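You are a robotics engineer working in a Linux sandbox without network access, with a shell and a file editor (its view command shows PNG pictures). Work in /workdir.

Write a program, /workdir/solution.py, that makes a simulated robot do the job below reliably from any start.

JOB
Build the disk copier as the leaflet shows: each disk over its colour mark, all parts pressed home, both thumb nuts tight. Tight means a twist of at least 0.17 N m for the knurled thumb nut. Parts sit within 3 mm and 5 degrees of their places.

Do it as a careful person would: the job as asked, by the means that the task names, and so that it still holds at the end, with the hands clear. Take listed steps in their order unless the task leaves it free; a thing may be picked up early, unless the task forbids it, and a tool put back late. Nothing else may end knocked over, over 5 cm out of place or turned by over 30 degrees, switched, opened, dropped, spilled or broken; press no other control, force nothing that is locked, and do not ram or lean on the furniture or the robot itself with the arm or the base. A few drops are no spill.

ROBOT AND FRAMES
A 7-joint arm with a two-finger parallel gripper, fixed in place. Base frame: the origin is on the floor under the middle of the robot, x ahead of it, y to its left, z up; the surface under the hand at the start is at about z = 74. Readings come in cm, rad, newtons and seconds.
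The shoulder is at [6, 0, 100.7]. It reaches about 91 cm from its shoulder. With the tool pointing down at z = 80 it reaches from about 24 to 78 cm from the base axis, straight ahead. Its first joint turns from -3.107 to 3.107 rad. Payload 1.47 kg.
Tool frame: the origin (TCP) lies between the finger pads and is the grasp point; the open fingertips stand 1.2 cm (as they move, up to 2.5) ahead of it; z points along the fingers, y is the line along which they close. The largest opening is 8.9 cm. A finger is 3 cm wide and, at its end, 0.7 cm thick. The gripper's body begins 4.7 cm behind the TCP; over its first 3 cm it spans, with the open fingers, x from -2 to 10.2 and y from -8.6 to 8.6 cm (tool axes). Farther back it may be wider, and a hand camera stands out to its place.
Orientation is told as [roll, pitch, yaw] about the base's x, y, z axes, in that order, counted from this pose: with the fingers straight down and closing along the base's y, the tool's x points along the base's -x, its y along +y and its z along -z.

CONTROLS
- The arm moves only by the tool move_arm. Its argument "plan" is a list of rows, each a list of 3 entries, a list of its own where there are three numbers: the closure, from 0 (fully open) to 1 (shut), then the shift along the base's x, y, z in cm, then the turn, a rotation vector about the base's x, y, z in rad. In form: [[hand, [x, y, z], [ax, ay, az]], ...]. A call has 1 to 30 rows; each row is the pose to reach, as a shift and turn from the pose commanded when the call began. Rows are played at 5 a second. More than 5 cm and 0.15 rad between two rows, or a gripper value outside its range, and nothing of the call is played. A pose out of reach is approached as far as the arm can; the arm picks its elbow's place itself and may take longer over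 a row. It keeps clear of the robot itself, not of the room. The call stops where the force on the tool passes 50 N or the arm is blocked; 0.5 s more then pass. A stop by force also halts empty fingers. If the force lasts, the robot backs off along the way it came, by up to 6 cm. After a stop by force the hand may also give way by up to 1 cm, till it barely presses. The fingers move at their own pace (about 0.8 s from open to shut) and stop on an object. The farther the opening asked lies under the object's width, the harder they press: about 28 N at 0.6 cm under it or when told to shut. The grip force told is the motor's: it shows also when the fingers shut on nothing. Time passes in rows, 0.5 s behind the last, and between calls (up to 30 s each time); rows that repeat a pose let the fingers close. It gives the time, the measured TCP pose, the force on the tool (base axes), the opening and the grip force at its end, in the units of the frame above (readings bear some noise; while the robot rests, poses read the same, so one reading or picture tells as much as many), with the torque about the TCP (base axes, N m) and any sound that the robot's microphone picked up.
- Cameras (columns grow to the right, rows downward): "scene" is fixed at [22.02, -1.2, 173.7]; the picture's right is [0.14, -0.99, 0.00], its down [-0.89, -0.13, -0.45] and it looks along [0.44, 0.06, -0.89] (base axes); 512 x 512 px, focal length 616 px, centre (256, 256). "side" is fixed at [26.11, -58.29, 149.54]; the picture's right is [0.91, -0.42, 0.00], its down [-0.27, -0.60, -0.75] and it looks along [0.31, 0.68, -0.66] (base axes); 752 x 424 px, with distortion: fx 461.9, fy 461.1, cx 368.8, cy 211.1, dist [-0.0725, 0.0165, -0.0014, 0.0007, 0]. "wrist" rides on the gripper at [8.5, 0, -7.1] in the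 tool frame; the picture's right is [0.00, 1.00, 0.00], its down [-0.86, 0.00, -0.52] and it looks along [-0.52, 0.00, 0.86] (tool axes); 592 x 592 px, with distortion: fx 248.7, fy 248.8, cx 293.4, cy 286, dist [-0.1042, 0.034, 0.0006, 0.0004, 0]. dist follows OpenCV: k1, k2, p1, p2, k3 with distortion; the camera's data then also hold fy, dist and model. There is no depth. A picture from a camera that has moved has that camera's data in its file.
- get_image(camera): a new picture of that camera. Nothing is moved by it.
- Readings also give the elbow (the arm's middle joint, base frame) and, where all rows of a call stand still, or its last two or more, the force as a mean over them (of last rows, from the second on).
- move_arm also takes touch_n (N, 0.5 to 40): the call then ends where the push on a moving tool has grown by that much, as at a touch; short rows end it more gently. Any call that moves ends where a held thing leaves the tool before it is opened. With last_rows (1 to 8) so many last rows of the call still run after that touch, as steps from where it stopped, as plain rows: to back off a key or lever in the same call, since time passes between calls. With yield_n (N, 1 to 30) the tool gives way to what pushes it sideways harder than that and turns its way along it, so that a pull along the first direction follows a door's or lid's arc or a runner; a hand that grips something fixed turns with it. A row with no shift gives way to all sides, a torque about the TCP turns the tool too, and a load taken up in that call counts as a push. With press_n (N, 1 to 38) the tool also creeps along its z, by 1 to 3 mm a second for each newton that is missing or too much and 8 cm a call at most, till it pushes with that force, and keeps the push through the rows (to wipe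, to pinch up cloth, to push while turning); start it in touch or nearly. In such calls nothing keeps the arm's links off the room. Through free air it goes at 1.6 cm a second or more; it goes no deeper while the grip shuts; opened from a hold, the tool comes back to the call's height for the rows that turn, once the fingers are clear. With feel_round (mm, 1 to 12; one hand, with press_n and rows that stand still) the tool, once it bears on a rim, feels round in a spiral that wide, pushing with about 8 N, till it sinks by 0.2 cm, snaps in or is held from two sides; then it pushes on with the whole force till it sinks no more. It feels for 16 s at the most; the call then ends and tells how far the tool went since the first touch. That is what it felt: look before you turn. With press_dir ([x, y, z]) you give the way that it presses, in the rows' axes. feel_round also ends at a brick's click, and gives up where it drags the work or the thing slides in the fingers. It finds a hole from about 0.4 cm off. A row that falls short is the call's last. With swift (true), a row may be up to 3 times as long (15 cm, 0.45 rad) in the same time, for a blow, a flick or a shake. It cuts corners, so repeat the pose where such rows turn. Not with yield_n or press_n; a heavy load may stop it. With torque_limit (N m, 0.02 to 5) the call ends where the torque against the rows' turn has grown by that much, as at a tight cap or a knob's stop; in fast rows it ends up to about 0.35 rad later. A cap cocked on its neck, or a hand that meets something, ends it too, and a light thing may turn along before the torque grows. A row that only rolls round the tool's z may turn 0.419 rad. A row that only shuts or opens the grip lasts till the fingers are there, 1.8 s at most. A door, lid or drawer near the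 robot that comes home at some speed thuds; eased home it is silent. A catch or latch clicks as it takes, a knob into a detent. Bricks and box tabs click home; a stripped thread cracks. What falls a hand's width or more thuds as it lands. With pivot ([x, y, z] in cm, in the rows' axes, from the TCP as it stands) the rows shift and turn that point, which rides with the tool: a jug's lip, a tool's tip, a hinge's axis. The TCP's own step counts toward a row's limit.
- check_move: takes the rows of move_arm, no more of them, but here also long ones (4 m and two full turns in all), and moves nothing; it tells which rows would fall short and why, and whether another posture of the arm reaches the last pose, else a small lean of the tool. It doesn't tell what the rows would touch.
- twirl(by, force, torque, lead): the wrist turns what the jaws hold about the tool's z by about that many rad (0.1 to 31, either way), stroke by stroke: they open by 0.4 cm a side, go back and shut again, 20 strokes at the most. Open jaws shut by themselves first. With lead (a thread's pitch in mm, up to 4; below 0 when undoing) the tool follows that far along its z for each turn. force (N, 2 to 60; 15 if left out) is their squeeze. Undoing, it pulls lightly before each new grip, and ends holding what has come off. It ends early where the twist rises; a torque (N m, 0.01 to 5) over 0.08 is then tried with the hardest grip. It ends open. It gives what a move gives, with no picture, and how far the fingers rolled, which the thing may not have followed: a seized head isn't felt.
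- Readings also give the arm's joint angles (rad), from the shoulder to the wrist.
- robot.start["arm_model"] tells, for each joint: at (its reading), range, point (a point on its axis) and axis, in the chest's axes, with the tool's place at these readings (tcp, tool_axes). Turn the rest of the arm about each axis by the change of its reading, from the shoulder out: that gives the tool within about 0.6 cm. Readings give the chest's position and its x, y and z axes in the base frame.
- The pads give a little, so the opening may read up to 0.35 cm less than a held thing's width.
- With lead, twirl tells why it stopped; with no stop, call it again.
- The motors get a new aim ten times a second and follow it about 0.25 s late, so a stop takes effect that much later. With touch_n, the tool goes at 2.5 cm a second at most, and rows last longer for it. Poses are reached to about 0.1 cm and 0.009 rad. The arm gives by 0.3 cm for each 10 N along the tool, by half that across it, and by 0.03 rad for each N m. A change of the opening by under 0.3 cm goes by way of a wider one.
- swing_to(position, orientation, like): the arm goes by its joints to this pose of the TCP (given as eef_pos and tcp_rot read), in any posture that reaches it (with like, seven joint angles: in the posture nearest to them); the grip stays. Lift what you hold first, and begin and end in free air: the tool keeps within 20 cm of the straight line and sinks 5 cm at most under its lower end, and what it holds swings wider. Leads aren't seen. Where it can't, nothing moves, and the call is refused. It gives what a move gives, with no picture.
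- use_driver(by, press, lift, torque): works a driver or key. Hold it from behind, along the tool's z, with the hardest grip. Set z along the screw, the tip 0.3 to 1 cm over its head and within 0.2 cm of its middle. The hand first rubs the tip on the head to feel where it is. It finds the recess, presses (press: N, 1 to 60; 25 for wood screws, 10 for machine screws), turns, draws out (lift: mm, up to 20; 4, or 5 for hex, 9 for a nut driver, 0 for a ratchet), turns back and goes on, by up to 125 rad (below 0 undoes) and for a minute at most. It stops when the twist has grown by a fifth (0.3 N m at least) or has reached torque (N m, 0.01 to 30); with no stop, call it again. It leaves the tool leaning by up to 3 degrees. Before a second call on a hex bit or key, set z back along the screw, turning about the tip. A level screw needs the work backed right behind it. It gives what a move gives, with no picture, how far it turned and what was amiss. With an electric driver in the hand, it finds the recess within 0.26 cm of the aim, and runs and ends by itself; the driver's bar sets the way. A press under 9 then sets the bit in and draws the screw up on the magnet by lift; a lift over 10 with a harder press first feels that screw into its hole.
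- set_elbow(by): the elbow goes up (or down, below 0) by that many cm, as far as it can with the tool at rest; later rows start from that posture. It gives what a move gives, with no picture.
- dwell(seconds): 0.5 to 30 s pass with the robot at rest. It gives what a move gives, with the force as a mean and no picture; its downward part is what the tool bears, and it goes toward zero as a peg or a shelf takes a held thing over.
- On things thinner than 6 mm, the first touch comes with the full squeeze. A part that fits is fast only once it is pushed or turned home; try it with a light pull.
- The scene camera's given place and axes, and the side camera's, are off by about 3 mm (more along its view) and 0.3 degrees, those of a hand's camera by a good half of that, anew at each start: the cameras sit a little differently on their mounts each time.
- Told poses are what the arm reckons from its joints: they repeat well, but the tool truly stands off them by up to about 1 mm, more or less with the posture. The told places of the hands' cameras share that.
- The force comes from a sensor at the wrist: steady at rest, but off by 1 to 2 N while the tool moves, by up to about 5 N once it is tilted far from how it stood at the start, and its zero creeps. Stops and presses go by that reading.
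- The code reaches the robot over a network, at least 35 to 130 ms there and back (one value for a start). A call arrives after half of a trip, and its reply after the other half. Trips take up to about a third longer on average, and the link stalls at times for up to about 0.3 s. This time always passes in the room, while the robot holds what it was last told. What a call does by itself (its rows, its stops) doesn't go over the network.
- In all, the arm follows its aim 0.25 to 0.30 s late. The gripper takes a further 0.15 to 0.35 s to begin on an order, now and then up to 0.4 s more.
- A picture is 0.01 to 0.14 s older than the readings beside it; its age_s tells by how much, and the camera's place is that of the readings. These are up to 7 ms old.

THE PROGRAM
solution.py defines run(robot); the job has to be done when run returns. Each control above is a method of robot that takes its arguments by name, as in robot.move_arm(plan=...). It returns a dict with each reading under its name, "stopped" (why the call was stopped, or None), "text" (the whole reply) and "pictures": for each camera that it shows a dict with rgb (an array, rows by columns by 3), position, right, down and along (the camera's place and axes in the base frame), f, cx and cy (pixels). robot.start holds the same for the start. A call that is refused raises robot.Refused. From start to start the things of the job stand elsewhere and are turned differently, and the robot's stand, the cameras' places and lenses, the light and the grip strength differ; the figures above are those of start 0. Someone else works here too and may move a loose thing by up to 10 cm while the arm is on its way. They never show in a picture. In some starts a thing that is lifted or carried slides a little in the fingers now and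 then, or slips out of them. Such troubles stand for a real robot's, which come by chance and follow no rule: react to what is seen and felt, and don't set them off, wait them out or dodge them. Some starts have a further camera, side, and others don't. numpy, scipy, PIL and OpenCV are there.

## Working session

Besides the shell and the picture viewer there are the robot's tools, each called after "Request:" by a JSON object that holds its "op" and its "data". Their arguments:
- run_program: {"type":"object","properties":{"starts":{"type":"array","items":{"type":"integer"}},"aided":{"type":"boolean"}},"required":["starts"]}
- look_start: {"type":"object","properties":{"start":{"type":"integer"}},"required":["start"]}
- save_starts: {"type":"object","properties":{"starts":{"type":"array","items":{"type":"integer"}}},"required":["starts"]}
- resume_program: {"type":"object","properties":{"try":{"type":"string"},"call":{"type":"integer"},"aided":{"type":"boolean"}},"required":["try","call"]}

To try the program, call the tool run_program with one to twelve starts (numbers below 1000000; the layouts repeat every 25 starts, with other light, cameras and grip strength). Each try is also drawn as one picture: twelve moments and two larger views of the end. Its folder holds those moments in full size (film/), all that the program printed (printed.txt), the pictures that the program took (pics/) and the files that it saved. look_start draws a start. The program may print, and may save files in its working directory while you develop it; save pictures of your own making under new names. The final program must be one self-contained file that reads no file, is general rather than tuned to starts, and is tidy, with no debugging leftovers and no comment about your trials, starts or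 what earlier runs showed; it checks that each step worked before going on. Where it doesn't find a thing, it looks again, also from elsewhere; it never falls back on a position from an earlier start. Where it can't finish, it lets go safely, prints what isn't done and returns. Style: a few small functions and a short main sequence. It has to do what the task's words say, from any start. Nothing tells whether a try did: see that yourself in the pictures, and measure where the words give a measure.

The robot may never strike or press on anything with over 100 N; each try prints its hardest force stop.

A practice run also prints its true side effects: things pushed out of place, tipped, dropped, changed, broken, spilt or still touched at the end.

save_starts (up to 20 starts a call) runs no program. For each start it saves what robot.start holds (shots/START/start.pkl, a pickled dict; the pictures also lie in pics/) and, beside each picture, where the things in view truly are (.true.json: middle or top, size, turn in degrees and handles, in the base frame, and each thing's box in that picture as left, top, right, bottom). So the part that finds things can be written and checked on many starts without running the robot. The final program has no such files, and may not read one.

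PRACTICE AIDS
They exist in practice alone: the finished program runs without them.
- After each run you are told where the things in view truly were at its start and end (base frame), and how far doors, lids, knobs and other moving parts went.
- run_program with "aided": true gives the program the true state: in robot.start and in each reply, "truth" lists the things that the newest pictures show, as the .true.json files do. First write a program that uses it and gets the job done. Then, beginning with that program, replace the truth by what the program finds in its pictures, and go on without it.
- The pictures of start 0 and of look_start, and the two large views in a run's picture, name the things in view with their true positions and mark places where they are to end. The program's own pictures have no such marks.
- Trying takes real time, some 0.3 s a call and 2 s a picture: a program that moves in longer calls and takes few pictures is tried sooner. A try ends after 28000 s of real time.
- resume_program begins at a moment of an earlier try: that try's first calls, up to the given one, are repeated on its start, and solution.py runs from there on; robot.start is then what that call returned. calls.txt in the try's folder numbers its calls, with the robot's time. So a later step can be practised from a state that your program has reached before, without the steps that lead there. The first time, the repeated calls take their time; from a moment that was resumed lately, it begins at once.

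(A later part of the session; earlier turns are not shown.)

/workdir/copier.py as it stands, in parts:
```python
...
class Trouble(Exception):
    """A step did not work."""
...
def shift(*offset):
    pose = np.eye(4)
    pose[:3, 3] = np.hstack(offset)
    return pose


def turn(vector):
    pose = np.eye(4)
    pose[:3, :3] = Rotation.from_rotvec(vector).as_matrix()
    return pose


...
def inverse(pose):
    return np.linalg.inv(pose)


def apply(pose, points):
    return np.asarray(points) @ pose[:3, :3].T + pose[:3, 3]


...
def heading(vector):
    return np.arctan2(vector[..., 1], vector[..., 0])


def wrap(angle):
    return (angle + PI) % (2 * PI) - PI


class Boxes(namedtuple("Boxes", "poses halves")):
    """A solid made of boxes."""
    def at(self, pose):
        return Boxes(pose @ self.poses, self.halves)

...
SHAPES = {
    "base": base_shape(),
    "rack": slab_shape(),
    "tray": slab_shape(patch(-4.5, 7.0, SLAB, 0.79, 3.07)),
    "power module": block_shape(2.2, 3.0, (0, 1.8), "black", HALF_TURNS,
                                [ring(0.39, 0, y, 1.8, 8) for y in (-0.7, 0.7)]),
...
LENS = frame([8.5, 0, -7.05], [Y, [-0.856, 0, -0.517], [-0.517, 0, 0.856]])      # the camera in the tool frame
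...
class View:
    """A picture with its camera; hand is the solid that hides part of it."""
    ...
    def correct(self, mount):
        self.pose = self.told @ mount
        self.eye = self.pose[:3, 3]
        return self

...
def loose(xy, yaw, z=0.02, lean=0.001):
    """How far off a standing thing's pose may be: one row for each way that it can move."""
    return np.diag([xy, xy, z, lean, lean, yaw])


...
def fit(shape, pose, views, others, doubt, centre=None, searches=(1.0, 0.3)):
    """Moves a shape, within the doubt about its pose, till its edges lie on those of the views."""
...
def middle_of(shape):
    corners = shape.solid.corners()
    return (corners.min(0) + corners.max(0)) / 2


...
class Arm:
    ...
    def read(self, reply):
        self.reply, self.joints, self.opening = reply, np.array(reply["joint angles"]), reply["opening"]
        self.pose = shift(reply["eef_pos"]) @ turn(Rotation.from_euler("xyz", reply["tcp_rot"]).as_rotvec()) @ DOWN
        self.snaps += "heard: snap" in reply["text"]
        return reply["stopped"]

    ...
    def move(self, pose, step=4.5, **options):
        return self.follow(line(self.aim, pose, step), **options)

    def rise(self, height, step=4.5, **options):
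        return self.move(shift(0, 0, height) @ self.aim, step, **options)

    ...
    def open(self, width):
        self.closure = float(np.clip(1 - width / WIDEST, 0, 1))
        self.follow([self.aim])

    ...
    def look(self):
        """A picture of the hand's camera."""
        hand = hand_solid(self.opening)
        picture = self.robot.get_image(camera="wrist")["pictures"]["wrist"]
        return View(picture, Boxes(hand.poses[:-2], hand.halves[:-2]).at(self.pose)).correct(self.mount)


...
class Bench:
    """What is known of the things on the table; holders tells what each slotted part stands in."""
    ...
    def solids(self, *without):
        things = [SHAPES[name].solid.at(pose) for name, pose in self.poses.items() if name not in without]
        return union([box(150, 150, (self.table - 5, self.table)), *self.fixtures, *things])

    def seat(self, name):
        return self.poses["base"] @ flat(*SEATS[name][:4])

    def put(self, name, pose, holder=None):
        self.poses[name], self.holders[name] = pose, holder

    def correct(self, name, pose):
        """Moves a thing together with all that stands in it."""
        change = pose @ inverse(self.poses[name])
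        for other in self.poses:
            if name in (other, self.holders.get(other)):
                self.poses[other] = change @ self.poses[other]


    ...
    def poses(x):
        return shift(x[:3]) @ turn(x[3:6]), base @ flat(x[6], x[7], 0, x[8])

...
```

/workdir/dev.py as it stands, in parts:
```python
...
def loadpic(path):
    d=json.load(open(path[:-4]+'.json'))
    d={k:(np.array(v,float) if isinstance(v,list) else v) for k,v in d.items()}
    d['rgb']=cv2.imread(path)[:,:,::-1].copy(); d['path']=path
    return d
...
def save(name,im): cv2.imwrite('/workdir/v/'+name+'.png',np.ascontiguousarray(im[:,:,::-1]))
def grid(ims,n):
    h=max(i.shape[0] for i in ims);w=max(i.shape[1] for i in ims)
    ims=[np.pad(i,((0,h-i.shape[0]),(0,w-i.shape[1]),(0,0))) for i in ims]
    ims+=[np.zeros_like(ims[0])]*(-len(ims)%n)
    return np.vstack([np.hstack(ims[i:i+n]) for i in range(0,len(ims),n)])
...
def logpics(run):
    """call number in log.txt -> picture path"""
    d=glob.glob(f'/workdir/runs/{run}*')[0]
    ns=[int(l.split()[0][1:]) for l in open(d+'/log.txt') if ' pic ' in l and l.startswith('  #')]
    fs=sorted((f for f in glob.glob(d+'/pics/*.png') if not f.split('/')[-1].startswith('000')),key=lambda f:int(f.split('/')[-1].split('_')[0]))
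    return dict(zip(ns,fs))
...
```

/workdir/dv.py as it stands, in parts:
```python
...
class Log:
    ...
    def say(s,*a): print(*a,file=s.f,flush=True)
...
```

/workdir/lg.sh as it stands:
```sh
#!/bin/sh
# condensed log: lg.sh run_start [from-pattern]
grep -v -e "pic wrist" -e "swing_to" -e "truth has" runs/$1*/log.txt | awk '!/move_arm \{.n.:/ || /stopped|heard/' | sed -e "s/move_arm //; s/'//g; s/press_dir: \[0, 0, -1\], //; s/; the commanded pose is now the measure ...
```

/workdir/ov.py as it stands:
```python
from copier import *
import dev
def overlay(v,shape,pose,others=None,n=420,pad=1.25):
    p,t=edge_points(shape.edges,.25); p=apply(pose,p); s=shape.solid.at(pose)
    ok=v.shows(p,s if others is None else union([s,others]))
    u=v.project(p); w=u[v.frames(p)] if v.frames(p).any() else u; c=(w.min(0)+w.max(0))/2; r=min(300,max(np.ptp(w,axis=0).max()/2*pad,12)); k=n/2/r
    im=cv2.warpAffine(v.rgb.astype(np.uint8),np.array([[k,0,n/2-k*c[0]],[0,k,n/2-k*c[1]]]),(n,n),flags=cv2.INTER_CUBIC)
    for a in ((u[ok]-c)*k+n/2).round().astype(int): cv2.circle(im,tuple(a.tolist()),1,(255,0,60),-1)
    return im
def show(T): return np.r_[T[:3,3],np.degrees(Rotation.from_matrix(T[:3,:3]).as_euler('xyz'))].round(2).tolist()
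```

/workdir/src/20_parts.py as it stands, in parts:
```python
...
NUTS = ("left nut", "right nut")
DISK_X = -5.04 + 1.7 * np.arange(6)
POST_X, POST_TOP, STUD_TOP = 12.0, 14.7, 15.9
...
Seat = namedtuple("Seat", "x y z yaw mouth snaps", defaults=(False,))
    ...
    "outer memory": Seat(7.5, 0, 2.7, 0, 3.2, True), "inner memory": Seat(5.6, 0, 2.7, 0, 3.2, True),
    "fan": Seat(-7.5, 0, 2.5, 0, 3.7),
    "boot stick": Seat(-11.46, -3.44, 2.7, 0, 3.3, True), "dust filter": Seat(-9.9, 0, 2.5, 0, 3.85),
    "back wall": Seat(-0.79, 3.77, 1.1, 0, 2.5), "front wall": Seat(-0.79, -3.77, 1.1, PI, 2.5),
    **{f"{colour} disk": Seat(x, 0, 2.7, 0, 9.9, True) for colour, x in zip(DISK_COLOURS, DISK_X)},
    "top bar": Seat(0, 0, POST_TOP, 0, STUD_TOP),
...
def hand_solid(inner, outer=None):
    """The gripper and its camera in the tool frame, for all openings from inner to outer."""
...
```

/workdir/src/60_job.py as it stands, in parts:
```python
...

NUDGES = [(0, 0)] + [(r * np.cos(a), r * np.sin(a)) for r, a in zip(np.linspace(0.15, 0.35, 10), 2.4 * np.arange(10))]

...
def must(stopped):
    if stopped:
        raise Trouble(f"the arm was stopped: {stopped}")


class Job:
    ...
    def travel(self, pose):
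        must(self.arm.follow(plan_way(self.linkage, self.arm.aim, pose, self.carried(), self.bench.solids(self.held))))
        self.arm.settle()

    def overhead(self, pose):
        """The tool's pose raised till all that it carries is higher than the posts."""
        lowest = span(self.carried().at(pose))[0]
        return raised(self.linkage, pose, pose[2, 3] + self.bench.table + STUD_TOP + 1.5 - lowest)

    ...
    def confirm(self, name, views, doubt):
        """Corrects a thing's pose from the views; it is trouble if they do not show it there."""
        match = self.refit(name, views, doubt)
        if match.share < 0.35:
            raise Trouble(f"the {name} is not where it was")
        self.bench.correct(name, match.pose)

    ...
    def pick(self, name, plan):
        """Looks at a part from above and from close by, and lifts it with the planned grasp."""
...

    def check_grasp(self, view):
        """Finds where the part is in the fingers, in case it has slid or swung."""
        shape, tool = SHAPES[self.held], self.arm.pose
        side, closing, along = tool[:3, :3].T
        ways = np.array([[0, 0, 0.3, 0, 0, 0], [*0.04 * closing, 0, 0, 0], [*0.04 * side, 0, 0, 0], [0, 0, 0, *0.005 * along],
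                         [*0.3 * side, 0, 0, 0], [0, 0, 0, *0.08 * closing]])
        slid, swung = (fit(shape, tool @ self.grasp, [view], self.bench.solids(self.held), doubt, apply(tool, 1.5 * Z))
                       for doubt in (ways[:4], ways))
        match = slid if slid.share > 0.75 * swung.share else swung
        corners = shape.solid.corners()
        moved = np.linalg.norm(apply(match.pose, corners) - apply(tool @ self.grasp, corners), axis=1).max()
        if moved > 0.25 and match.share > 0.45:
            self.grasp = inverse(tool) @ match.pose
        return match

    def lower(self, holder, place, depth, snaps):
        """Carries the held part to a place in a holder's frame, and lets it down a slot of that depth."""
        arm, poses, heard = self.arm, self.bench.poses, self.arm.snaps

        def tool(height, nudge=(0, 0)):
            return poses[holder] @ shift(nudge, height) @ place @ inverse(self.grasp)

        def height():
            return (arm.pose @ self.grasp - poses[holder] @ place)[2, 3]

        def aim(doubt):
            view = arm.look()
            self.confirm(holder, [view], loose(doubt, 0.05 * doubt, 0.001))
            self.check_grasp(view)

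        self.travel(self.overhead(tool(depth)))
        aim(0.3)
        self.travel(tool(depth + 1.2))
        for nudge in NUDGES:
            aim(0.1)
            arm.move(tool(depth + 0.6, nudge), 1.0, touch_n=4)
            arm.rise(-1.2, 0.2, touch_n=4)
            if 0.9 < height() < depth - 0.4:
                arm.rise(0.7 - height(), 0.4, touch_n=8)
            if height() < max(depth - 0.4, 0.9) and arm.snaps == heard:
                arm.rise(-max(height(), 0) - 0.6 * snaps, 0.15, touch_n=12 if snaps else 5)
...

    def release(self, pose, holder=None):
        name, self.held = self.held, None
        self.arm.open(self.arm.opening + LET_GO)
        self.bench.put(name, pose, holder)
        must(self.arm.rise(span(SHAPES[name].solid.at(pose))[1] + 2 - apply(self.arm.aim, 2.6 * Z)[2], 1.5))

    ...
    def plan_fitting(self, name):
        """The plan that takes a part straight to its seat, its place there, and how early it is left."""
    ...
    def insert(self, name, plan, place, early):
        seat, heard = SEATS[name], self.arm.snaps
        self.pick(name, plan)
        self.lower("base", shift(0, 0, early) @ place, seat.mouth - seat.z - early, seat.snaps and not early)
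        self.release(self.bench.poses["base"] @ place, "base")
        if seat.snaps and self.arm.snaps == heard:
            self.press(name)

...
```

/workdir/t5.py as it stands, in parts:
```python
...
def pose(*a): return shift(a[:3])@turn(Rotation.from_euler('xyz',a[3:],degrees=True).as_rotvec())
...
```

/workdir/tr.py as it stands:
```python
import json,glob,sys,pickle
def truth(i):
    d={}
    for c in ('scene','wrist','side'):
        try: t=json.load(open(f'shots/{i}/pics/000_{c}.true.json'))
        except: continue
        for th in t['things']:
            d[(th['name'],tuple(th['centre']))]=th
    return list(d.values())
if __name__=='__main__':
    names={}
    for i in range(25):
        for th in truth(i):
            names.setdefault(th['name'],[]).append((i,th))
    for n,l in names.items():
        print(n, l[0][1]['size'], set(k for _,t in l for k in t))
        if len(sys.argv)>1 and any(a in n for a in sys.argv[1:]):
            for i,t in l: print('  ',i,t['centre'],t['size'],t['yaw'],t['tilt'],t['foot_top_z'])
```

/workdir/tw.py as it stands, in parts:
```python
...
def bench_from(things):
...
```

```bash
cd /workdir; ./lg.sh 014_start7 | sed -e 's/ F \[[^]]*\] M \[[^]]*\]//; s/touch the//' | cut -c1-170 | awk '/===== boot/{p=1} p' | grep -v "refit rack\|refit tray" | head -120
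```

```text
===== boot stick cost 4.130882131712422 w 1.64 early 0 19:53:20
tool [0.78,0.0,4.68,180.0,22.5,0.0]
refit boot stick [-0.02,0.02,0.0,0.0,-0.0,0.0] 0.76 71 T [-0.04,-0.05,-0.03] yaw 0.1 tilt 0
refit boot stick [-0.02,-0.01,0.0,0.02,-0.01,0.0] 0.76 140 T [-0.03,-0.07,-0.03] yaw 0.1 tilt 0
  #114 {touch_n: 6,n: 6,d: [-0.01,0.03,-3.19]} [52.83,-24.61,79.62] o 2.5 0.1
refit base [0.01,-0.0,0.0,0.0,0.0,0.08] 0.84 229 T [-0.02,-0.04,-0.05] yaw -0.1 tilt 0
inhand [-0.0,-0.0,-0.01,0.0,-0.0,0.01] 0.69 68  T [0.01,-0.03,-0.03] yaw -0.1 tilt 0
refit base [-0.0,0.01,-0.0,-0.01,-0.0,-0.03] 0.86 174 T [-0.03,-0.04,-0.05] yaw -0.0 tilt 0
inhand [-0.01,0.01,-0.03,0.0,-0.0,0.0] 0.65 59  T [0.04,-0.02,-0.04] yaw -0.0 tilt 0
  #123 {touch_n: 4,n: 3,d: [0.02,0.01,-0.6]} [53.34,4.68,82.52] o 1.66 27.8
  #124 {touch_n: 4,n: 9,d: [0.0,0.0,-1.2]} [53.4,4.6,81.86] o 1.66 27.8 row 6:  
  #125 {touch_n: 12,n: 10,d: [0.0,0.0,-1.13]} [53.42,4.59,81.33] o 1.66 28.2 heard: snap row 9:  
lowered [0.12,0.03,0.0,-0.01,0.03,0.02]
refit boot stick [0.01,0.03,-0.09,-0.03,-0.06,0.02] 0.78 53 T [-0.02,-0.19,0.06] yaw -0.1 tilt 1
===== dust filter cost 3.9119199305300207 w 2.12 early 0 19:54:03
tool [0.0,0.0,8.87,180.0,7.5,180.0]
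refit dust filter [-0.0,0.01,-0.0,-0.01,-0.03,-0.0] 0.69 193 T [0.01,-0.06,0.01] yaw -0.0 tilt 0
refit dust filter [0.02,-0.0,0.0,-0.03,-0.02,-0.0] 0.66 385 T [-0.0,-0.06,0.01] yaw -0.0 tilt 0
  #137 {touch_n: 6,n: 5,d: [0.01,0.01,-2.49]} [51.26,17.68,83.25] o 2.88 0.0
refit base [0.01,0.0,0.0,0.0,0.0,-0.0] 0.84 336 T [-0.04,-0.03,-0.05] yaw -0.0 tilt 0
inhand [0.04,-0.02,0.03,-0.0,0.0,0.0] 0.56 234  T [0.05,-0.03,0.01] yaw -0.2 tilt 0
refit base [0.01,-0.03,-0.0,-0.0,-0.01,-0.11] 0.85 301 T [-0.01,-0.03,-0.05] yaw 0.1 tilt 0
inhand [0.02,-0.02,-0.03,-0.0,0.0,0.0] 0.6 172  T [-0.02,-0.02,0.02] yaw -0.3 tilt 0
  #146 {touch_n: 4,n: 3,d: [-0.01,-0.01,-0.6]} [56.83,3.88,87.33] o 2.21 27.9
  #147 {touch_n: 4,n: 9,d: [0.0,0.0,-1.2]} [56.83,3.78,86.57] o 2.21 28.1 row 7:  
refit base [-0.01,0.0,-0.0,-0.0,-0.01,0.01] 0.84 301 T [-0.01,-0.04,-0.05] yaw 0.1 tilt 0
inhand [0.02,-0.02,-0.02,-0.0,0.0,0.0] 0.57 172  T [-0.03,-0.03,0.03] yaw 0.2 tilt 0
  #150 {touch_n: 4,n: 3,d: [-0.0,-0.14,-0.6]} [56.79,3.76,87.27] o 2.21 28.4
  #151 {touch_n: 4,n: 9,d: [0.0,0.0,-1.2]} [56.8,3.74,86.11] o 2.21 27.5
  #152 {touch_n: 5,n: 7,d: [0.0,0.0,-0.74]} [56.79,3.75,85.43] o 2.21 27.8
lowered [-0.15,0.01,0.06,-0.11,-0.08,-0.18]
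refit dust filter [-0.02,0.01,-0.13,-0.03,-0.01,-0.02] 0.69 142 T [-0.01,-0.11,0.15] yaw 0.1 tilt 0
===== back wall cost 2.9723088260068677 w 0.8 early 0 19:55:13
tool [-0.0,-0.2,8.71,180.0,0.0,180.0]
refit back wall [-0.01,-0.12,0.0,0.28,-0.0,0.0] 0.75 307 T [-0.03,-0.05,0.0] yaw 0.1 tilt 1
refit back wall [-0.02,-0.01,0.0,0.1,-0.0,-0.0] 0.73 565 T [-0.03,-0.06,0.0] yaw 0.0 tilt 1
  #162 {touch_n: 6,n: 6,d: [-0.01,0.01,-3.69]} [62.49,17.64,83.1] o 1.6 0.1
refit base [-0.01,0.02,-0.0,-0.0,0.01,-0.02] 0.72 398 T [-0.04,-0.05,-0.05] yaw 0.1 tilt 0
inhand [-0.02,0.02,-0.44,-0.0,-0.0,-0.09] 0.4 205  T [0.09,-0.02,-1.59] yaw -0.1 tilt 1
refit base [0.07,-0.01,-0.0,0.0,0.0,0.03] 0.8 284 T [-0.02,0.02,-0.05] yaw 0.0 tilt 0
inhand [-0.01,0.0,-0.39,-0.0,-0.0,-0.03] 0.5 209 TAKEN T [0.05,-0.1,-1.59] yaw 0.0 tilt 0
  #169 {touch_n: 4,n: 3,d: [-0.01,-0.08,-0.21]} [60.38,-5.25,86.2] o 0.83 27.9
  #170 {touch_n: 4,n: 9,d: [0.0,0.0,-1.2]} [60.37,-5.22,85.33] o 0.83 28.0 row 8:  
refit base [-0.02,0.0,-0.0,0.0,0.01,0.01] 0.77 295 T [-0.03,0.01,-0.05] yaw 0.0 tilt 0
inhand [-0.0,0.0,-0.21,-0.0,-0.0,-0.02] 0.53 207  T [0.05,-0.13,-1.19] yaw -0.1 tilt 0
  #173 {touch_n: 4,n: 3,d: [0.0,-0.13,-0.6]} [60.31,-5.26,86.21] o 0.83 28.1
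  #174 {touch_n: 4,n: 9,d: [0.0,0.0,-1.2]} [60.39,-5.28,85.35] o 0.83 27.8 row 8:  
refit base [-0.0,-0.01,-0.0,0.0,0.0,-0.03] 0.79 287 T [-0.02,0.0,-0.05] yaw 0.1 tilt 0
inhand [-0.01,-0.02,-0.16,0.0,-0.0,0.03] 0.52 207  T [-0.03,-0.07,-1.17] yaw 0.0 tilt 0
  #177 {touch_n: 4,n: 3,d: [0.11,0.28,-0.6]} [60.39,-5.12,86.22] o 0.83 28.2
  #178 {touch_n: 4,n: 9,d: [0.0,0.0,-1.2]} [60.45,-5.1,85.35] o 0.83 28.2 row 7:  
refit base [0.02,0.05,-0.0,-0.0,0.01,-0.07] 0.75 295 T [-0.07,0.02,-0.05] yaw 0.1 tilt 0
inhand [-0.0,0.01,-0.18,-0.0,-0.0,-0.05] 0.5 211  T [-0.0,-0.15,-1.23] yaw 0.0 tilt 0
  #181 {touch_n: 4,n: 3,d: [-0.26,-0.17,-0.6]} [60.23,-5.12,86.16] o 0.83 28.0
  #182 {touch_n: 4,n: 9,d: [0.0,0.0,-1.2]} [60.26,-5.15,85.33] o 0.83 28.1 row 7:  
refit base [-0.0,-0.03,0.0,0.0,-0.0,0.03] 0.78 294 T [-0.04,0.02,-0.05] yaw 0.1 tilt 0
inhand [-0.0,0.02,-0.25,-0.0,-0.0,-0.08] 0.46 210 TAKEN T [0.09,-0.12,-1.22] yaw -0.0 tilt 1
  #185 {touch_n: 4,n: 3,d: [0.32,-0.11,-0.35]} [60.36,-5.23,86.63] o 0.83 27.5 row 3:  
  #186 {touch_n: 4,n: 9,d: [0.0,0.0,-1.2]} [60.35,-5.23,85.38] o 0.83 27.7
  #187 {touch_n: 8,n: 3,d: [0.0,0.0,-0.21]} [60.37,-5.21,85.32] o 0.83 27.5
  #188 {touch_n: 5,n: 8,d: [0.0,0.0,-0.85]} [60.37,-5.21,85.32] o 0.83 27.9 row 4:  
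lowered [-0.12,-0.04,0.85,-0.13,0.38,0.04]
refit back wall [0.0,-0.02,-0.05,0.19,-0.13,0.11] 0.66 212 T [-0.08,-0.07,-0.05] yaw -0.0 tilt 0
===== front wall cost 2.5587410886727864 w 0.8 early 0 19:56:47
tool [-0.0,-0.2,6.11,180.0,0.0,180.0]
refit front wall [-0.01,-0.11,0.0,0.28,-0.03,-0.02] 0.66 215 T [-0.04,-0.07,0.0] yaw -0.1 tilt 1
refit front wall [-0.01,-0.01,0.0,0.11,0.02,-0.04] 0.67 410 T [-0.02,-0.06,0.0] yaw -0.0 tilt 1
  #198 {touch_n: 6,n: 9,d: [-0.02,-0.01,-6.29]} [56.99,17.66,80.48] o 1.6 0.0
refit base [-0.02,-0.03,0.0,-0.0,-0.01,0.03] 0.72 340 T [-0.01,0.0,-0.05] yaw 0.1 tilt 0
inhand [-0.01,-0.0,0.17,-0.0,0.0,0.0] 0.51 138  T [-0.0,0.08,0.0] yaw -0.1 tilt 0
refit base [-0.06,0.02,0.0,-0.0,-0.01,0.02] 0.84 237 T [-0.03,-0.05,-0.05] yaw 0.1 tilt 0
inhand [-0.0,-0.01,0.29,-0.0,0.0,0.03] 0.47 132 TAKEN T [-0.02,-0.01,0.03] yaw -0.1 tilt 0
  #207 {touch_n: 4,n: 3,d: [0.01,0.06,-0.89]} [53.24,-5.09,82.94] o 0.83 28.2
  #208 {touch_n: 4,n: 9,d: [0.0,0.0,-1.2]} [53.28,-5.11,82.57] o 0.83 27.5 row 5:  
refit base [0.01,-0.02,0.0,-0.0,-0.01,0.04] 0.81 239 T [-0.01,-0.05,-0.05] yaw 0.0 tilt 0
inhand [-0.0,0.02,0.05,0.0,0.0,-0.04] 0.48 128  T [-0.05,0.01,-0.25] yaw -0.2 tilt 0
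  #211 {touch_n: 4,n: 3,d: [-0.02,-0.16,-0.6]} [53.22,-5.33,82.87] o 0.83 27.5
  #212 {touch_n: 4,n: 9,d: [0.0,0.0,-1.2]} [53.26,-5.33,81.63] o 0.83 27.4
  #213 {touch_n: 5,n: 7,d: [0.0,0.0,-0.73]} [53.26,-5.35,81.09] o 0.83 27.8 row 6:  
lowered [-0.18,-0.05,0.19,-0.11,-0.19,0.18]
refit front wall [-0.0,-0.02,-0.11,0.72,-0.12,0.06] 0.74 344 T [-0.01,-0.13,0.02] yaw -0.0 tilt 1
===== red disk cost 2.1449732358800726 w 7.0 early 0 19:57:47
tool [-0.0,0.0,9.7,180.0,0.0,180.0]
refit red disk [0.03,-0.04,0.0,0.09,0.09,-0.0] 0.81 120 T [-0.06,-0.07,-0.04] yaw -0.1 tilt 0
refit red disk [-0.01,-0.02,-0.0,-0.04,-0.07,0.01] 0.82 228 T [-0.06,-0.06,-0.04] yaw 0.0 tilt 0
  #223 {touch_n: 6,n: 8,d: [0.0,-0.01,-5.37]} [71.32,16.45,84.1] o 7.81 0.0
refit base [-0.12,0.01,0.0,0.0,0.01,0.02] 0.67 257 T [-0.02,-0.17,-0.05] yaw 0.0 tilt 0
inhand [-0.01,0.02,-0.08,-0.0,-0.0,-0.03] 0.75 232  T [0.04,-0.02,0.01] yaw 0.1 tilt 0
refit base [0.07,0.01,-0.0,0.0,0.02,0.01] 0.63 184 T [-0.03,-0.1,-0.05] yaw -0.0 tilt 0
inhand [-0.0,0.03,-0.06,0.0,-0.0,0.03] 0.72 232  T [-0.04,-0.01,-0.02] yaw 0.1 tilt 0
  #230 {touch_n: 4,n: 3,d: [0.01,-0.08,-0.6]} [56.82,-0.88,94.21] o 7.01 27.7
  #231 {touch_n: 4,n: 9,d: [0.0,0.0,-1.2]} [56.82,-0.86,93.01] o 7.01 27.8
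  #232 {touch_n: 8,n: 17,d: [0.0,0.0,-5.89]} [56.83,-0.88,87.12] o 7.01 28.0
  #233 {touch_n: 12,n: 11,d: [0.0,0.0,-1.3]} [56.8,-0.94,86.87] o 7.01 27.6 heard: snap row 8:  
lowered [0.09,-0.02,0.45,0.05,-0.09,-0.13]
refit red disk [-0.0,-0.01,0.41,-0.03,0.41,-0.01] 0.76 153 T [-0.03,-0.1,0.06] yaw 0.0 tilt 0
===== orange disk cost 6.448784439268726 w 7.0 early 1.3 19:58:37
tool [0.0,0.0,10.8,180.0,15.0,0.0]
refit orange disk [-0.03,-0.02,0.0,0.02,-0.09,0.01] 0.69 119 T [-0.06,-0.02,-0.05] yaw 0.2 tilt 0
refit orange disk [-0.01,-0.01,-0.0,-0.06,-0.04,0.0] 0.7 219 T [-0.04,-0.02,-0.05] yaw 0.2 tilt 0
  #243 {touch_n: 6,n: 7,d: [-0.01,0.01,-4.18]} [71.35,23.6,85.22] o 7.84 0.1
refit base [0.06,-0.01,0.0,0.0,-0.0,-0.09] 0.78 180 T [-0.02,-0.04,-0.05] yaw 0.1 tilt 0
inhand [-0.01,0.01,-0.02,-0.01,-0.0,-0.04] 0.81 309  T [0.02,0.0,-0.01] yaw -0.0 tilt 0
refit base [-0.0,0.02,-0.0,0.0,-0.0,0.05] 0.77 173 T [-0.04,-0.04,-0.05] yaw 0.0 tilt 0
inhand [-0.02,0.02,0.02,-0.02,-0.0,-0.06] 0.79 302  T [-0.05,-0.02,-0.01] yaw -0.0 tilt 0
  #250 {touch_n: 4,n: 3,d: [0.02,0.0,-0.6]} [56.79,-2.65,95.37] o 7.01 28.3
  #251 {touch_n: 4,n: 9,d: [0.0,0.0,-1.2]} [56.84,-2.64,94.12] o 7.01 27.6
  #252 {touch_n: 8,n: 14,d: [0.0,0.0,-4.57]} [56.88,-2.69,89.55] o 7.01 27.4
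  #253 {touch_n: 5,n: 7,d: [0.0,0.0,-0.7]} [56.85,-2.66,88.85] o 7.01 27.6
lowered [0.0,-0.02,0.0,-0.12,-0.02,0.08]
  #258 {touch_n: 4,n: 13,d: [0.0,0.0,-3.0]} [55.19,-2.63,91.03] o 0.0 17.4 heard: snap row 10: 
  #259 {touch_n: 20,n: 19,d: [0.0,0.0,-2.5]} [55.1,-2.63,91.04] o 0.0 16.9 row 9:  
pressed 0.42
refit orange disk [0.0,0.01,0.23,0.14,0.2,-0.15] 0.88 87 T [-0.03,-0.05,0.24] yaw 0.2 tilt 0
===== yellow disk cost 2.3754629079403378 w 7.0 early 0 19:59:29
tool [0.8,0.0,9.7,180.0,0.0,0.0]
refit yellow disk [-0.02,-0.04,0.0,-0.01,-0.1,0.0] 0.89 255 T [0.0,-0.0,-0.05] yaw 0.1 tilt 0
refit yellow disk [0.0,-0.01,-0.0,-0.04,-0.05,-0.0] 0.86 510 T [-0.01,-0.03,-0.05] yaw 0.1 tilt 0
  #268 {touch_n: 6,n: 8,d: [0.01,0.03,-5.36]} [71.27,10.8,84.1] o 7.74 0.0
refit base [-0.04,-0.01,-0.0,-0.0,-0.01,-0.03] 0.72 260 T [-0.03,-0.08,-0.05] yaw 0.1 tilt 0
```

```bash
cd /workdir; ./lg.sh 014_start7 | sed -e 's/touch the//' | cut -c1-220 | awk '/===== top/{p=1} p' ; for s in 7 32 57; do echo == $s; ./lg.sh 014_start$s | awk '/=====/{printf "\n%s %s:",$2,$3} /touch_n: 4,n: 9/{printf " peck"} /snap/{printf " snap"} /^lowered|^pressed|TROUBLE/{printf " %s",$0} /^inhand/{match($0,/T \[[^]]*\]/); printf " %s%s",($0~/TAKEN/?"*":""),substr($0,RSTART+2,RLENGTH-2)}' | cut -c1-260; done
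```

```text
===== top bar cost 4.393750500459381 w 4.78 early 0 20:02:12
tool [0.53,0.0,2.41,180.0,-7.5,180.0]
refit top bar [-0.04,0.05,-0.0,0.0,0.0,-0.33] 0.69 268 T [-0.05,-0.04,0.0] yaw 0.3 tilt 0
refit top bar [0.03,-0.01,-0.0,0.0,0.0,0.02] 0.77 482 T [-0.05,-0.01,0.0] yaw 0.3 tilt 0
  #349 {touch_n: 6,n: 4,d: [-0.0,-0.03,-1.77]} [68.71,-6.39,77.57] F [-0.5,0.4,-0.3] M [-0.03,-0.09,0.0] o 5.5 0.0
refit base [0.0,0.0,0.0,0.0,0.0,-0.0] 0.0 0 T [-0.02,0.01,-0.05] yaw 0.0 tilt 0
TROUBLE the base is not where it was
still held
== 7

power module: [-0.02,-0.06,-0.01] [-0.01,-0.02,-0.03] peck snap lowered [0.01,-0.02,-0.0,0.1,0.02,0.05]
heat sink: [-0.03,-0.04,0.01] [-0.01,-0.05,0.04] peck snap lowered [0.02,0.04,-0.0,-0.02,-0.3,0.1]
outer memory: [-0.0,-0.08,0.0] [0.03,-0.11,0.01] peck snap lowered [-0.14,-0.02,0.01,-0.02,0.01,0.01]
inner memory: [-0.02,-0.08,0.03] [-0.01,-0.06,-0.0] peck snap lowered [-0.14,-0.03,-0.01,-0.13,0.14,0.03]
fan cost: *[-0.04,0.06,-0.65] [0.0,-0.21,0.14] peck lowered [0.02,-0.01,-0.01,-0.1,0.09,0.11]
boot stick: [0.01,-0.03,-0.03] [0.04,-0.02,-0.04] peck snap lowered [0.12,0.03,0.0,-0.01,0.03,0.02]
dust filter: [0.05,-0.03,0.01] [-0.02,-0.02,0.02] peck [-0.03,-0.03,0.03] peck lowered [-0.15,0.01,0.06,-0.11,-0.08,-0.18]
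back wall: [0.09,-0.02,-1.59] *[0.05,-0.1,-1.59] peck [0.05,-0.13,-1.19] peck [-0.03,-0.07,-1.17] peck [-0.0,-0.15,-1.23] peck *[0.09,-0.12,-1.22] peck lowered [-0.12,-0.04,0.85,-0.13,0.38,0.04]
front wall: [-0.0,0.08,0.0] *[-0.02,-0.01,0.03] peck [-0.05,0.01,-0.25] peck lowered [-0.18,-0.05,0.19,-0.11,-0.19,0.18]
red disk: [0.04,-0.02,0.01] [-0.04,-0.01,-0.02] peck snap lowered [0.09,-0.02,0.45,0.05,-0.09,-0.13]
orange disk: [0.02,0.0,-0.01] [-0.05,-0.02,-0.01] peck lowered [0.0,-0.02,0.0,-0.12,-0.02,0.08] snap pressed 0.42
yellow disk: [-0.06,0.0,-0.01] [0.03,0.01,0.08] peck snap lowered [0.06,-0.02,0.41,-0.01,-0.14,0.05]
green disk: [-0.02,-0.11,-0.05] [-0.01,-0.11,-0.04] peck snap lowered [-0.02,0.02,0.42,0.1,0.05,-0.07]
blue disk: [-0.05,-0.06,-0.06] [-0.0,-0.06,-0.05] peck snap lowered [0.07,-0.01,0.45,0.1,-0.08,-0.09]
white disk:   peck snap lowered [0.02,0.02,0.44,0.1,0.03,-0.07]
top bar: TROUBLE the base is not where it was
== 32

power module: [-0.03,-0.12,0.05] [0.0,-0.05,0.07] peck snap lowered [0.02,-0.02,0.01,-0.11,0.09,-0.21]
heat sink: [0.02,-0.07,0.01] [-0.03,-0.08,-0.2] peck snap lowered [0.03,0.04,0.17,0.22,0.0,0.04]
outer memory: [-0.05,-0.09,0.01] [-0.05,-0.06,0.06] peck snap lowered [-0.09,0.02,0.01,0.0,0.22,-0.27]
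inner memory: [0.02,-0.15,-0.01] [0.02,-0.08,-0.01] peck snap lowered [-0.06,0.01,-0.0,0.0,0.25,-0.08]
fan cost: *[0.02,-0.03,-0.29] [-0.03,-0.11,0.06] peck lowered [-0.01,-0.01,0.0,-0.01,-0.06,-0.08]
boot stick: [0.02,-0.1,0.03] [-0.0,-0.04,0.02] peck snap lowered [0.04,-0.01,-0.05,-0.15,-0.04,-0.07]
dust filter: *[0.03,-0.14,-0.39] [0.02,-0.07,0.04] peck [0.01,-0.1,-0.01] peck [-0.02,-0.02,0.03] peck [-0.05,-0.07,-0.04] peck lowered [0.08,-0.03,0.09,0.43,-0.12,0.22]
back wall: [-0.01,-0.1,-0.72] *[0.03,-0.18,-0.67] peck lowered [0.05,0.02,0.21,-0.14,0.24,0.06]
front wall: *[-0.02,-0.04,-0.01] [-0.04,0.02,-0.23] peck lowered [-0.06,-0.02,0.13,-0.04,-0.09,-0.03]
red disk: [0.02,-0.16,0.12] [0.04,-0.16,0.04] peck [-0.04,-0.13,0.08] peck [-0.04,-0.09,0.01] peck snap lowered [0.08,0.04,0.38,0.12,-0.17,-0.2]
orange disk: [-0.07,-0.05,0.01] [-0.05,-0.01,0.08] peck lowered [0.02,-0.01,0.01,0.12,-0.11,-0.32] snap pressed 0.44
yellow disk: [-0.04,-0.08,0.06] [0.02,-0.17,0.08] peck snap lowered [0.03,0.03,0.39,0.11,0.02,-0.06]
green disk: [0.03,-0.14,0.07] [-0.01,-0.08,0.01] peck snap lowered [0.07,0.01,0.41,0.1,-0.0,-0.04]
blue disk: [0.01,-0.13,-0.02] [0.0,-0.1,-0.05] peck snap lowered [0.03,0.02,0.41,0.09,0.03,0.14]
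white disk:   peck snap lowered [-0.05,0.03,0.43,0.09,0.08,0.17]
top bar: TROUBLE the base is not where it was
== 57

power module: [0.05,-0.0,0.05] [0.12,0.05,0.02] peck snap lowered [-0.06,-0.06,-0.01,0.09,0.14,-0.1]
heat sink: [0.03,-0.0,0.03] [-0.02,-0.01,0.03] peck snap lowered [-0.01,-0.09,-0.0,0.09,-0.13,-0.05]
outer memory: [0.0,0.06,0.04] [0.04,0.08,0.05] peck snap lowered [-0.08,-0.01,-0.01,0.1,0.04,-0.2]
inner memory: [0.01,0.06,0.01] [0.02,0.04,0.04] peck snap lowered [-0.12,0.02,0.04,0.1,0.27,-0.08]
fan cost: [-0.03,-0.02,-0.0] [-0.01,-0.02,0.03] peck lowered [-0.0,-0.04,-0.02,-0.1,-0.13,-0.24]
boot stick: [-0.08,0.0,-0.01] [-0.02,0.04,-0.01] peck snap lowered [0.12,0.07,-0.03,0.14,-0.08,0.05]
dust filter: [-0.03,0.06,0.0] [-0.02,0.04,-0.01] peck lowered [-0.03,0.01,0.03,-0.1,0.13,0.17]
back wall: [0.0,0.05,-0.05] [-0.04,0.09,-0.01] peck [0.03,0.03,0.02] peck lowered [0.12,0.01,-0.07,0.22,0.02,-0.07]
front wall: *[0.01,-0.06,0.03] [-0.02,-0.04,-0.27] peck lowered [-0.01,-0.09,0.19,-0.28,-0.13,-0.14]
red disk: [-0.01,0.09,0.01] [-0.0,0.08,0.06] peck snap lowered [0.04,-0.04,0.4,-0.13,0.11,-0.05]
orange disk: [-0.01,0.05,-0.02] [0.03,0.07,-0.01] peck lowered [0.0,-0.0,0.03,-0.01,-0.01,0.05] snap pressed 0.46
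yellow disk: [0.03,-0.01,-0.01] [-0.02,0.09,-0.01] peck snap lowered [-0.0,0.01,0.39,-0.01,0.04,0.17]
green disk: [-0.01,0.08,-0.03] [-0.06,0.09,0.02] peck snap lowered [-0.02,0.01,0.42,-0.01,0.04,0.03]
blue disk: [-0.02,0.08,0.02] [0.01,0.05,0.0] peck snap lowered [-0.03,0.04,0.44,0.11,0.07,0.1]
white disk:   peck snap lowered [0.03,0.01,0.43,-0.01,0.04,0.11]
top bar: TROUBLE the base is not where it was
```

```bash
cd /workdir
cat > ih.py <<'E'
"""in-hand data set from logs"""
import re,json,ast,pickle
from tw import *
from tr import truth
import dev
from ov import show,overlay
def unshow(v): return shift(v[:3])@turn(Rotation.from_euler('xyz',np.radians(v[3:])).as_rotvec())
def cases(run):
    i=int(run.split('start')[1]); L=dev.logpics(run); b=bench_from(truth(i%25)); out=[]; last=None; taken=0
    for l in open(f'runs/{run}/log.txt'):
        if l.startswith('mount'): mount=unshow(ast.literal_eval(l[6:l.index(']')+1]))
        if l.startswith('====='):
            if last: b.put(last,b.seat(last),'base')
            last=name=l[6:l.index(' cost')]; w=float(l.split(' w ')[1].split()[0]); first=None; acc=0
        if l.startswith('tool'): grasp=inverse(unshow(ast.literal_eval(l[5:])))
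        if ' pic ' in l: n=int(l.split()[0][1:])
        m=re.search(r'^  #.* t [\d.]+ (\[[^]]*\])',l)
        if m: pos=ast.literal_eval(m[1])
        if l.startswith('inhand') and 'T [' in l:
            p=dev.loadpic(L[n]); v=View(p); tool=v.told@inverse(LENS); tool[:3,3]=pos
            h=hand_solid(w); v.hand=Boxes(h.poses[:-2],h.halves[:-2]).at(tool); v.correct(mount)
            T=np.array(ast.literal_eval(re.search(r'T (\[[^]]*\])',l)[1])); T[2]+=acc
            if 'TAKEN' in l: acc+=ast.literal_eval(l[7:l.index(']')+1])[2]
            out.append((run,n,name,v,tool,grasp,b.solids(name),T))
    return out
E
cat > t12.py <<'E'
from ih import *
C=[c for r in ('014_start7','014_start32','014_start57') for c in cases(r)]
ims=[]
for run,n,name,v,tool,grasp,others,T in C:
    side,closing,along=tool[:3,:3].T
    ways=np.array([[0,0,0.7,0,0,0],[*0.04*closing,0,0,0],[*0.04*side,0,0,0],[0,0,0,*0.005*along]])
    m=fit(SHAPES[name],tool@grasp,[v],others,ways,apply(tool,1.5*Z))
    e=(m.pose-tool@grasp)[2,3]
    if abs(e-T[2])>.17 or abs(T[2])>.25: print(run,n,name,'true',T[2].round(2),'fit',e.round(2),round(m.share,2),m.count)
    if 'wall' in name and n<205 and run.endswith('t7') : ims.append(overlay(v,SHAPES[name],shift(0,0,T[2])@tool@grasp,others,500,1.0))
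dev.save('a',dev.grid([ims[0],ims[1],ims[-2],ims[-1]],4))
E
python t12.py
```

```text
014_start7 99 fan true -0.65 fit -0.73 0.45 271
014_start7 101 fan true -0.65 fit -0.7 0.4 271
014_start7 166 back wall true -1.59 fit -1.64 0.51 213
014_start7 168 back wall true -1.59 fit -1.41 0.56 213
014_start7 172 back wall true -1.58 fit -1.44 0.58 206
014_start7 176 back wall true -1.56 fit -1.57 0.59 212
014_start7 180 back wall true -1.62 fit -0.85 0.52 207
014_start7 184 back wall true -1.61 fit -0.78 0.48 202
014_start7 203 front wall true 0.0 fit 0.38 0.5 123
014_start7 206 front wall true 0.03 fit 0.38 0.43 122
014_start7 210 front wall true 0.04 fit 0.79 0.41 119
014_start32 98 fan true -0.29 fit -0.31 0.58 250
014_start32 139 dust filter true -0.39 fit -0.41 0.8 232
014_start32 141 dust filter true -0.32 fit -0.39 0.76 168
014_start32 145 dust filter true -0.37 fit -0.36 0.79 168
014_start32 149 dust filter true -0.33 fit -0.4 0.78 163
014_start32 153 dust filter true -0.4 fit -0.43 0.75 172
014_start32 170 back wall true -0.72 fit -0.58 0.64 225
014_start32 172 back wall true -0.67 fit -0.72 0.58 197
014_start32 190 front wall true -0.01 fit 0.44 0.44 155
014_start32 193 front wall true 0.02 fit 0.41 0.49 155
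014_start57 187 front wall true 0.03 fit 0.7 0.5 171
014_start57 190 front wall true 0.01 fit 0.73 0.49 165
```

View /workdir/v/a.png

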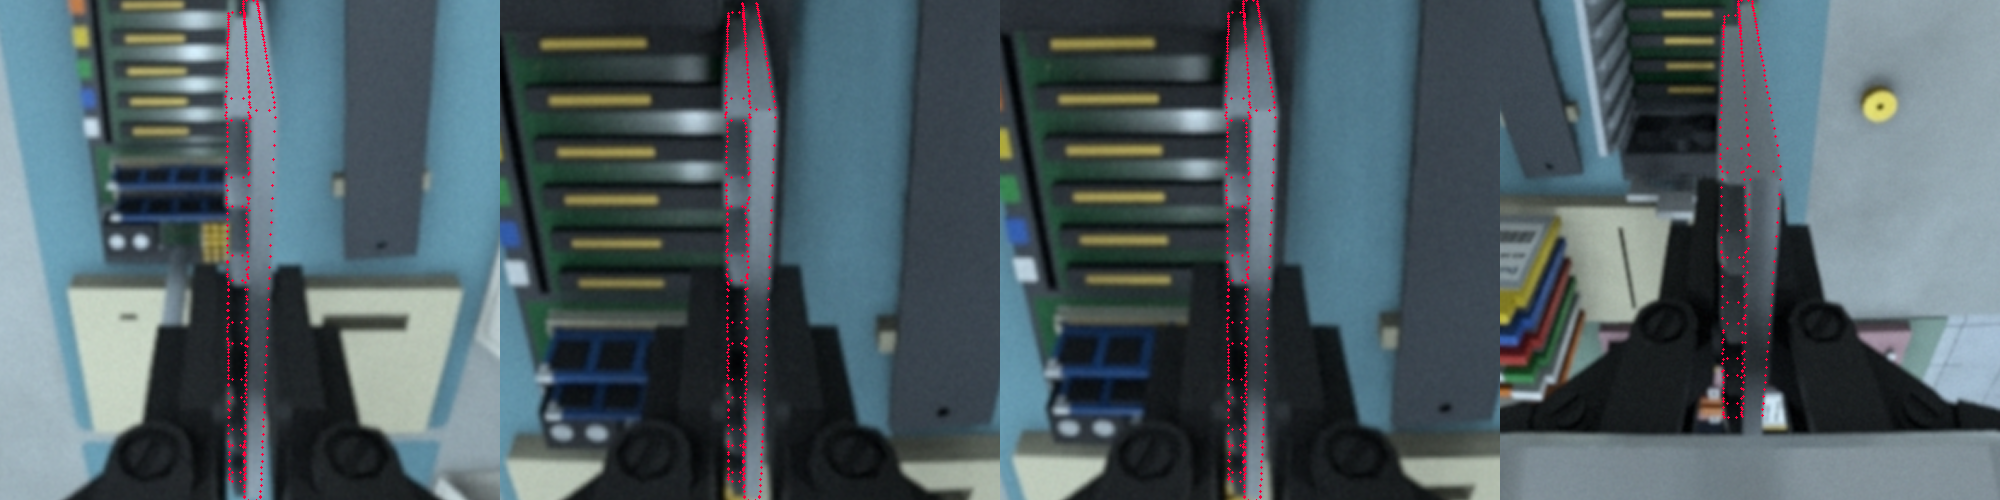

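```bash
cd /workdir; python - <<'E'
s=open('src/20_parts.py').read()
s=s.replace('Seat(-7.5, 0, 2.5, 0, 3.7)','Seat(-7.43, 0, 2.5, 0, 3.7)').replace('Seat(-11.46, -3.44,','Seat(-11.35, -3.41,').replace('Seat(-9.9, 0, 2.5','Seat(-9.82, 0, 2.5')
s=s.replace('Seat(-0.79, 3.77,','Seat(-0.77, 3.72,').replace('Seat(-0.79, -3.77,','Seat(-0.77, -3.72,').replace('Seat(x, 0, 2.7, 0, 9.9','Seat(x, 0, 3.12, 0, 9.9').replace('DISK_X = -5.04','DISK_X = -5.02')
open('src/20_parts.py','w').write(s)
s=open('src/60_job.py').read()
a=s.index("    def check_grasp(self"); b=s.index("    def release(self")
s=s[:a]+'''    def check_grasp(self, view):
        """Finds where the part is in the fingers, in case it has slid or swung."""
        shape, tool = SHAPES[self.held], self.arm.pose
        side, closing, along = tool[:3, :3].T
        ways = np.array([[*0.04 * closing, 0, 0, 0], [*0.04 * side, 0, 0, 0], [0, 0, 0.04, *0.005 * along],
                         [0, 0, 0.6, 0, 0, 0], [*0.3 * side, 0, 0, 0], [0, 0, 0, *0.1 * closing]])
        still, slid, swung = (fit(shape, tool @ self.grasp, [view], self.bench.solids(self.held), ways[:count],
                                  apply(tool, 1.5 * Z)) for count in (3, 4, 6))
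        if swung.share > max(1.35 * still.share, 1.35 * slid.share, 0.5):
            self.grasp = inverse(tool) @ swung.pose
        elif slid.share > 1.12 * still.share:
            self.slide((slid.pose - tool @ self.grasp)[2, 3])
        return still, slid, swung

    def slide(self, rise):
        self.grasp = inverse(self.arm.pose) @ shift(0, 0, rise) @ self.arm.pose @ self.grasp

    def aim_at(self, holder, doubt):
        """Looks at the held part and at what it is to go into, unless it hides that."""
        view = self.arm.look()
        self.check_grasp(view)
        if self.held != "top bar":
            self.confirm(holder, [view], loose(doubt, 0.05 * doubt, 0.001))

    def lower(self, holder, place, depth, snaps, beyond=0.6):
        """Carries the held part to a place in a holder's frame, and lets it down a slot of that depth."""
        arm, poses, heard = self.arm, self.bench.poses, self.arm.snaps

        def tool(height, nudge=(0, 0)):
            return poses[holder] @ shift(nudge, height) @ place @ inverse(self.grasp)

        def height():
            return (arm.pose @ self.grasp - poses[holder] @ place)[2, 3]

        def touch(nudge):
            arm.move(tool(depth + 1.5, nudge), touch_n=6)
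            return arm.move(tool(depth - 0.7, nudge), 0.25, touch_n=4)

        def goes_in(nudge, slack):
            if not touch(nudge) and height() > 1:
                arm.rise(0.7 - height(), 0.4, touch_n=8)
            if height() < 0.9 and arm.snaps == heard:
                arm.rise(-height() - beyond, 0.15, touch_n=12 if snaps else 5)
            if arm.snaps > heard or height() < slack:
                return True
            must(arm.rise(depth + 1.5 - height(), 1.5))
            return False

        self.travel(self.overhead(tool(depth)))
        self.aim_at(holder, 0.3)
        self.travel(tool(depth + 1.5))
        self.aim_at(holder, 0.1)
        if goes_in((0, 0), 0.2):
            return
        if depth > 1 and touch((0, 0.7 * np.sign(place[1, 3] + 0.1))):
            self.slide(depth - height())
            must(arm.rise(1.5))
        for nudge in NUDGES:
            if depth < 1:
                self.aim_at(holder, 0.1)
            if goes_in(nudge, np.clip(depth - 0.7, 0.2, 0.9)):
                return
        raise Trouble(f"the {self.held} does not go in")

'''+s[b:]
s=s.replace("seat.snaps and not early)","seat.snaps and not early, 0 if early else 0.6)")
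s=s.replace("NUDGES = [(0, 0)] + [(r * np.cos(a), r * np.sin(a)) for r, a in zip(np.linspace(0.15, 0.35, 10), 2.4 * np.arange(10))]","NUDGES = [(r * np.cos(a), r * np.sin(a)) for r, a in zip(0.1 * np.sqrt(np.arange(14)), 2.4 * np.arange(14))]")
open('src/60_job.py','w').write(s)

s=open('dev_exec.py').read()
a=s.index("KEY="); 
open('dx.py','w').write('''"""dev: logging Job"""
import sys; sys.path.insert(0,'/workdir')
from tw import *
from dv import Log
from ov import show
import pickle,traceback,time,os
from tr import truth
KEY={'power module':'black power module','heat sink':'gold heat sink','fan':'square case fan','boot stick':'purple boot stick','dust filter':'white dust filter','base':'disk copier base','top bar':'top bar'}
def key(n): return KEY.get(n) or ('copier memory module' if 'memory' in n else 'ribbed guide wall' if 'wall' in n else n+' caddy')
class J(Job):
    def __init__(s,R): Job.__init__(s,R); s.R=R; s.say=R.say
    def true(s,n,pose):
        c=apply(pose,middle_of(SHAPES[n])); l=[t for t in s.R.truth or [] if t['name']==key(n)]
        if not l: return ()
        t=min(l,key=lambda t:np.linalg.norm(t['centre']-c)); return 'T',(t['centre']-c).round(2).tolist(),'yaw',round(float(np.degrees(wrap(2*(np.radians(t['yaw'])-heading(pose[:3,0])))/2)),1),'tilt',t['tilt']
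    def refit(s,n,v,d,*a,**k):
        m=Job.refit(s,n,v,d,*a,**k); s.say('refit',n,show(inverse(s.bench.poses[n])@m.pose),round(m.share,2),m.count,*s.true(n,m.pose)); return m
    def check_grasp(s,v):
        g=s.grasp; m=Job.check_grasp(s,v); s.say('inhand',show(inverse(g)@s.grasp) if g is not s.grasp else 'same',[round(x.share,2) for x in m or ()],'TAKEN' if g is not s.grasp else '',*s.true(s.held,s.arm.pose@s.grasp))
    def lower(s,h,p,*a,**k):
        Job.lower(s,h,p,*a,**k); s.say('lowered',show(inverse(s.bench.poses[h]@p)@s.arm.pose@s.grasp))
    def slide(s,r): s.say('slide',round(r,2)); Job.slide(s,r)
    def press(s,n):
        r=Job.press(s,n); s.say('pressed',r); return r
    def dump(s,f='state.pkl'): pickle.dump((s.bench,s.arm.mount,s.arm.aim,s.arm.closure,s.held,s.grasp),open(f,'wb'))
    def load(s,f): s.bench,s.arm.mount,s.arm.aim,s.arm.closure,s.held,s.grasp=pickle.load(open(f,'rb')); s.arm.sure=False
def runner(main):
    def run(robot):
        R=Log(robot)
        try: main(R,R.say)
        except Exception: R.say(traceback.format_exc())
    return run
''')
E
./build.sh; cat > solution.py <<'E'
import sys; sys.path.insert(0,'/workdir')
from dx import *
def main(R,say):
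    j=J(R); a=j.arm; b=j.bench=Bench(74.)
    b.poses,b.holders,b.fixtures,a.mount,a.aim,j.grasp,place=pickle.load(open('/workdir/runs/014_start7/state.pkl','rb')); a.closure=1; j.held='top bar'
    j.lower('base',place,1.2,False); j.release(b.poses['base']@place,'base')
    j.refit('top bar',[a.look()],loose(.1,.01,.3,.01))
    n='left nut'
    p,place,early=j.plan_fitting(n); say(p.cost,show(p.tool)); j.pick(n,p)
    seat=b.poses['base']@place
    j.travel(j.overhead(seat@inverse(j.grasp))); j.aim_at('base',.2)
    j.travel(shift(0,0,2.1)@b.poses['base']@place@inverse(j.grasp)); j.aim_at('base',.1)
    seat=b.poses['base']@place
    a.move(shift(0,0,1.5)@seat@inverse(j.grasp)); a.rise(-1.7,.15,touch_n=4); say('nut at',show(inverse(seat)@a.pose@j.grasp)); a.look()
    j.dump()
run=runner(main)
E
```

```text
(no output)
```

Request:
{"op": "resume_program", "data": {"try": "014_start7", "call": 353, "aided": true}}

```text
start 7: the program ran to its end; ended at 659 s after 27 calls; force stops 0; side effects: dc nut0 is still touched; picture: runs/015_start7/film.png
truly, at the start (base frame, cm): disk copier base middle [56.8, -6.0, 81.9], turned -90.0 degrees; ribbed guide wall middle [62.5, 17.6, 78.8], turned -90.0 degrees; ribbed guide wall middle [57.0, 17.6, 78.8], turned -90.0 degrees; square case fan middle [65.3, -42.1, 77.0], turned -4.0 degrees; white dust filter middle [51.3, 17.6, 78.3], turned 0.0 degrees; top bar middle [68.6, -5.9, 75.5], turned -85.0 degrees; copier memory module middle [69.3, -29.4, 76.3], turned -90.0 degrees; copier memory module middle [69.3, -33.4, 76.3], turned -90.0 degrees; gold heat sink middle [64.7, -5.8, 75.0], turned -92.0 degrees; black power module middle [48.4, -8.7, 74.9], turned -26.0 degrees; purple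 boot stick middle [52.8, -23.9, 77.2], turned -90.0 degrees; red disk caddy middle [71.3, 16.4, 80.1], turned -90.0 degrees; orange disk caddy middle [71.3, 23.6, 80.1], turned -90.0 degrees; yellow disk caddy middle [71.3, 11.6, 80.1], turned -90.0 degrees; green disk caddy middle [71.3, 18.8, 80.1], turned -90.0 degrees; blue disk caddy middle [71.3, 14.0, 80.1], turned -90.0 degrees
truly, at the end (base frame, cm): disk copier base middle [56.8, -6.0, 81.9], turned -90.0 degrees; ribbed guide wall middle [60.3, -5.2, 79.4], turned -90.0 degrees; ribbed guide wall middle [53.3, -5.2, 79.4], turned 90.0 degrees; square case fan middle [56.8, 1.4, 79.5], turned 90.0 degrees; white dust filter middle [56.8, 3.8, 80.4], turned 90.0 degrees; top bar middle [56.8, -6.1, 89.0], turned -90.0 degrees; copier memory module middle [56.8, -11.6, 78.2], turned -90.0 degrees; copier memory module middle [56.8, -13.5, 78.2], turned -90.0 degrees; gold heat sink middle [59.6, -15.8, 77.7], turned -180.0 degrees; black power module middle [54.0, -15.8, 77.6], turned -90.0 degrees; purple boot stick middle [53.4, 5.3, 78.9], turned -90.0 degrees; red disk caddy middle [56.8, -1.0, 82.9], turned -90.0 degrees; orange disk caddy middle [56.8, -2.7, 82.9], turned -90.0 degrees; yellow disk caddy middle [56.8, -4.4, 82.9], turned -90.0 degrees; green disk caddy middle [56.8, -6.1, 82.9], turned -90.0 degrees; blue disk caddy middle [56.8, -7.8, 82.9], turned -90.0 degrees
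```

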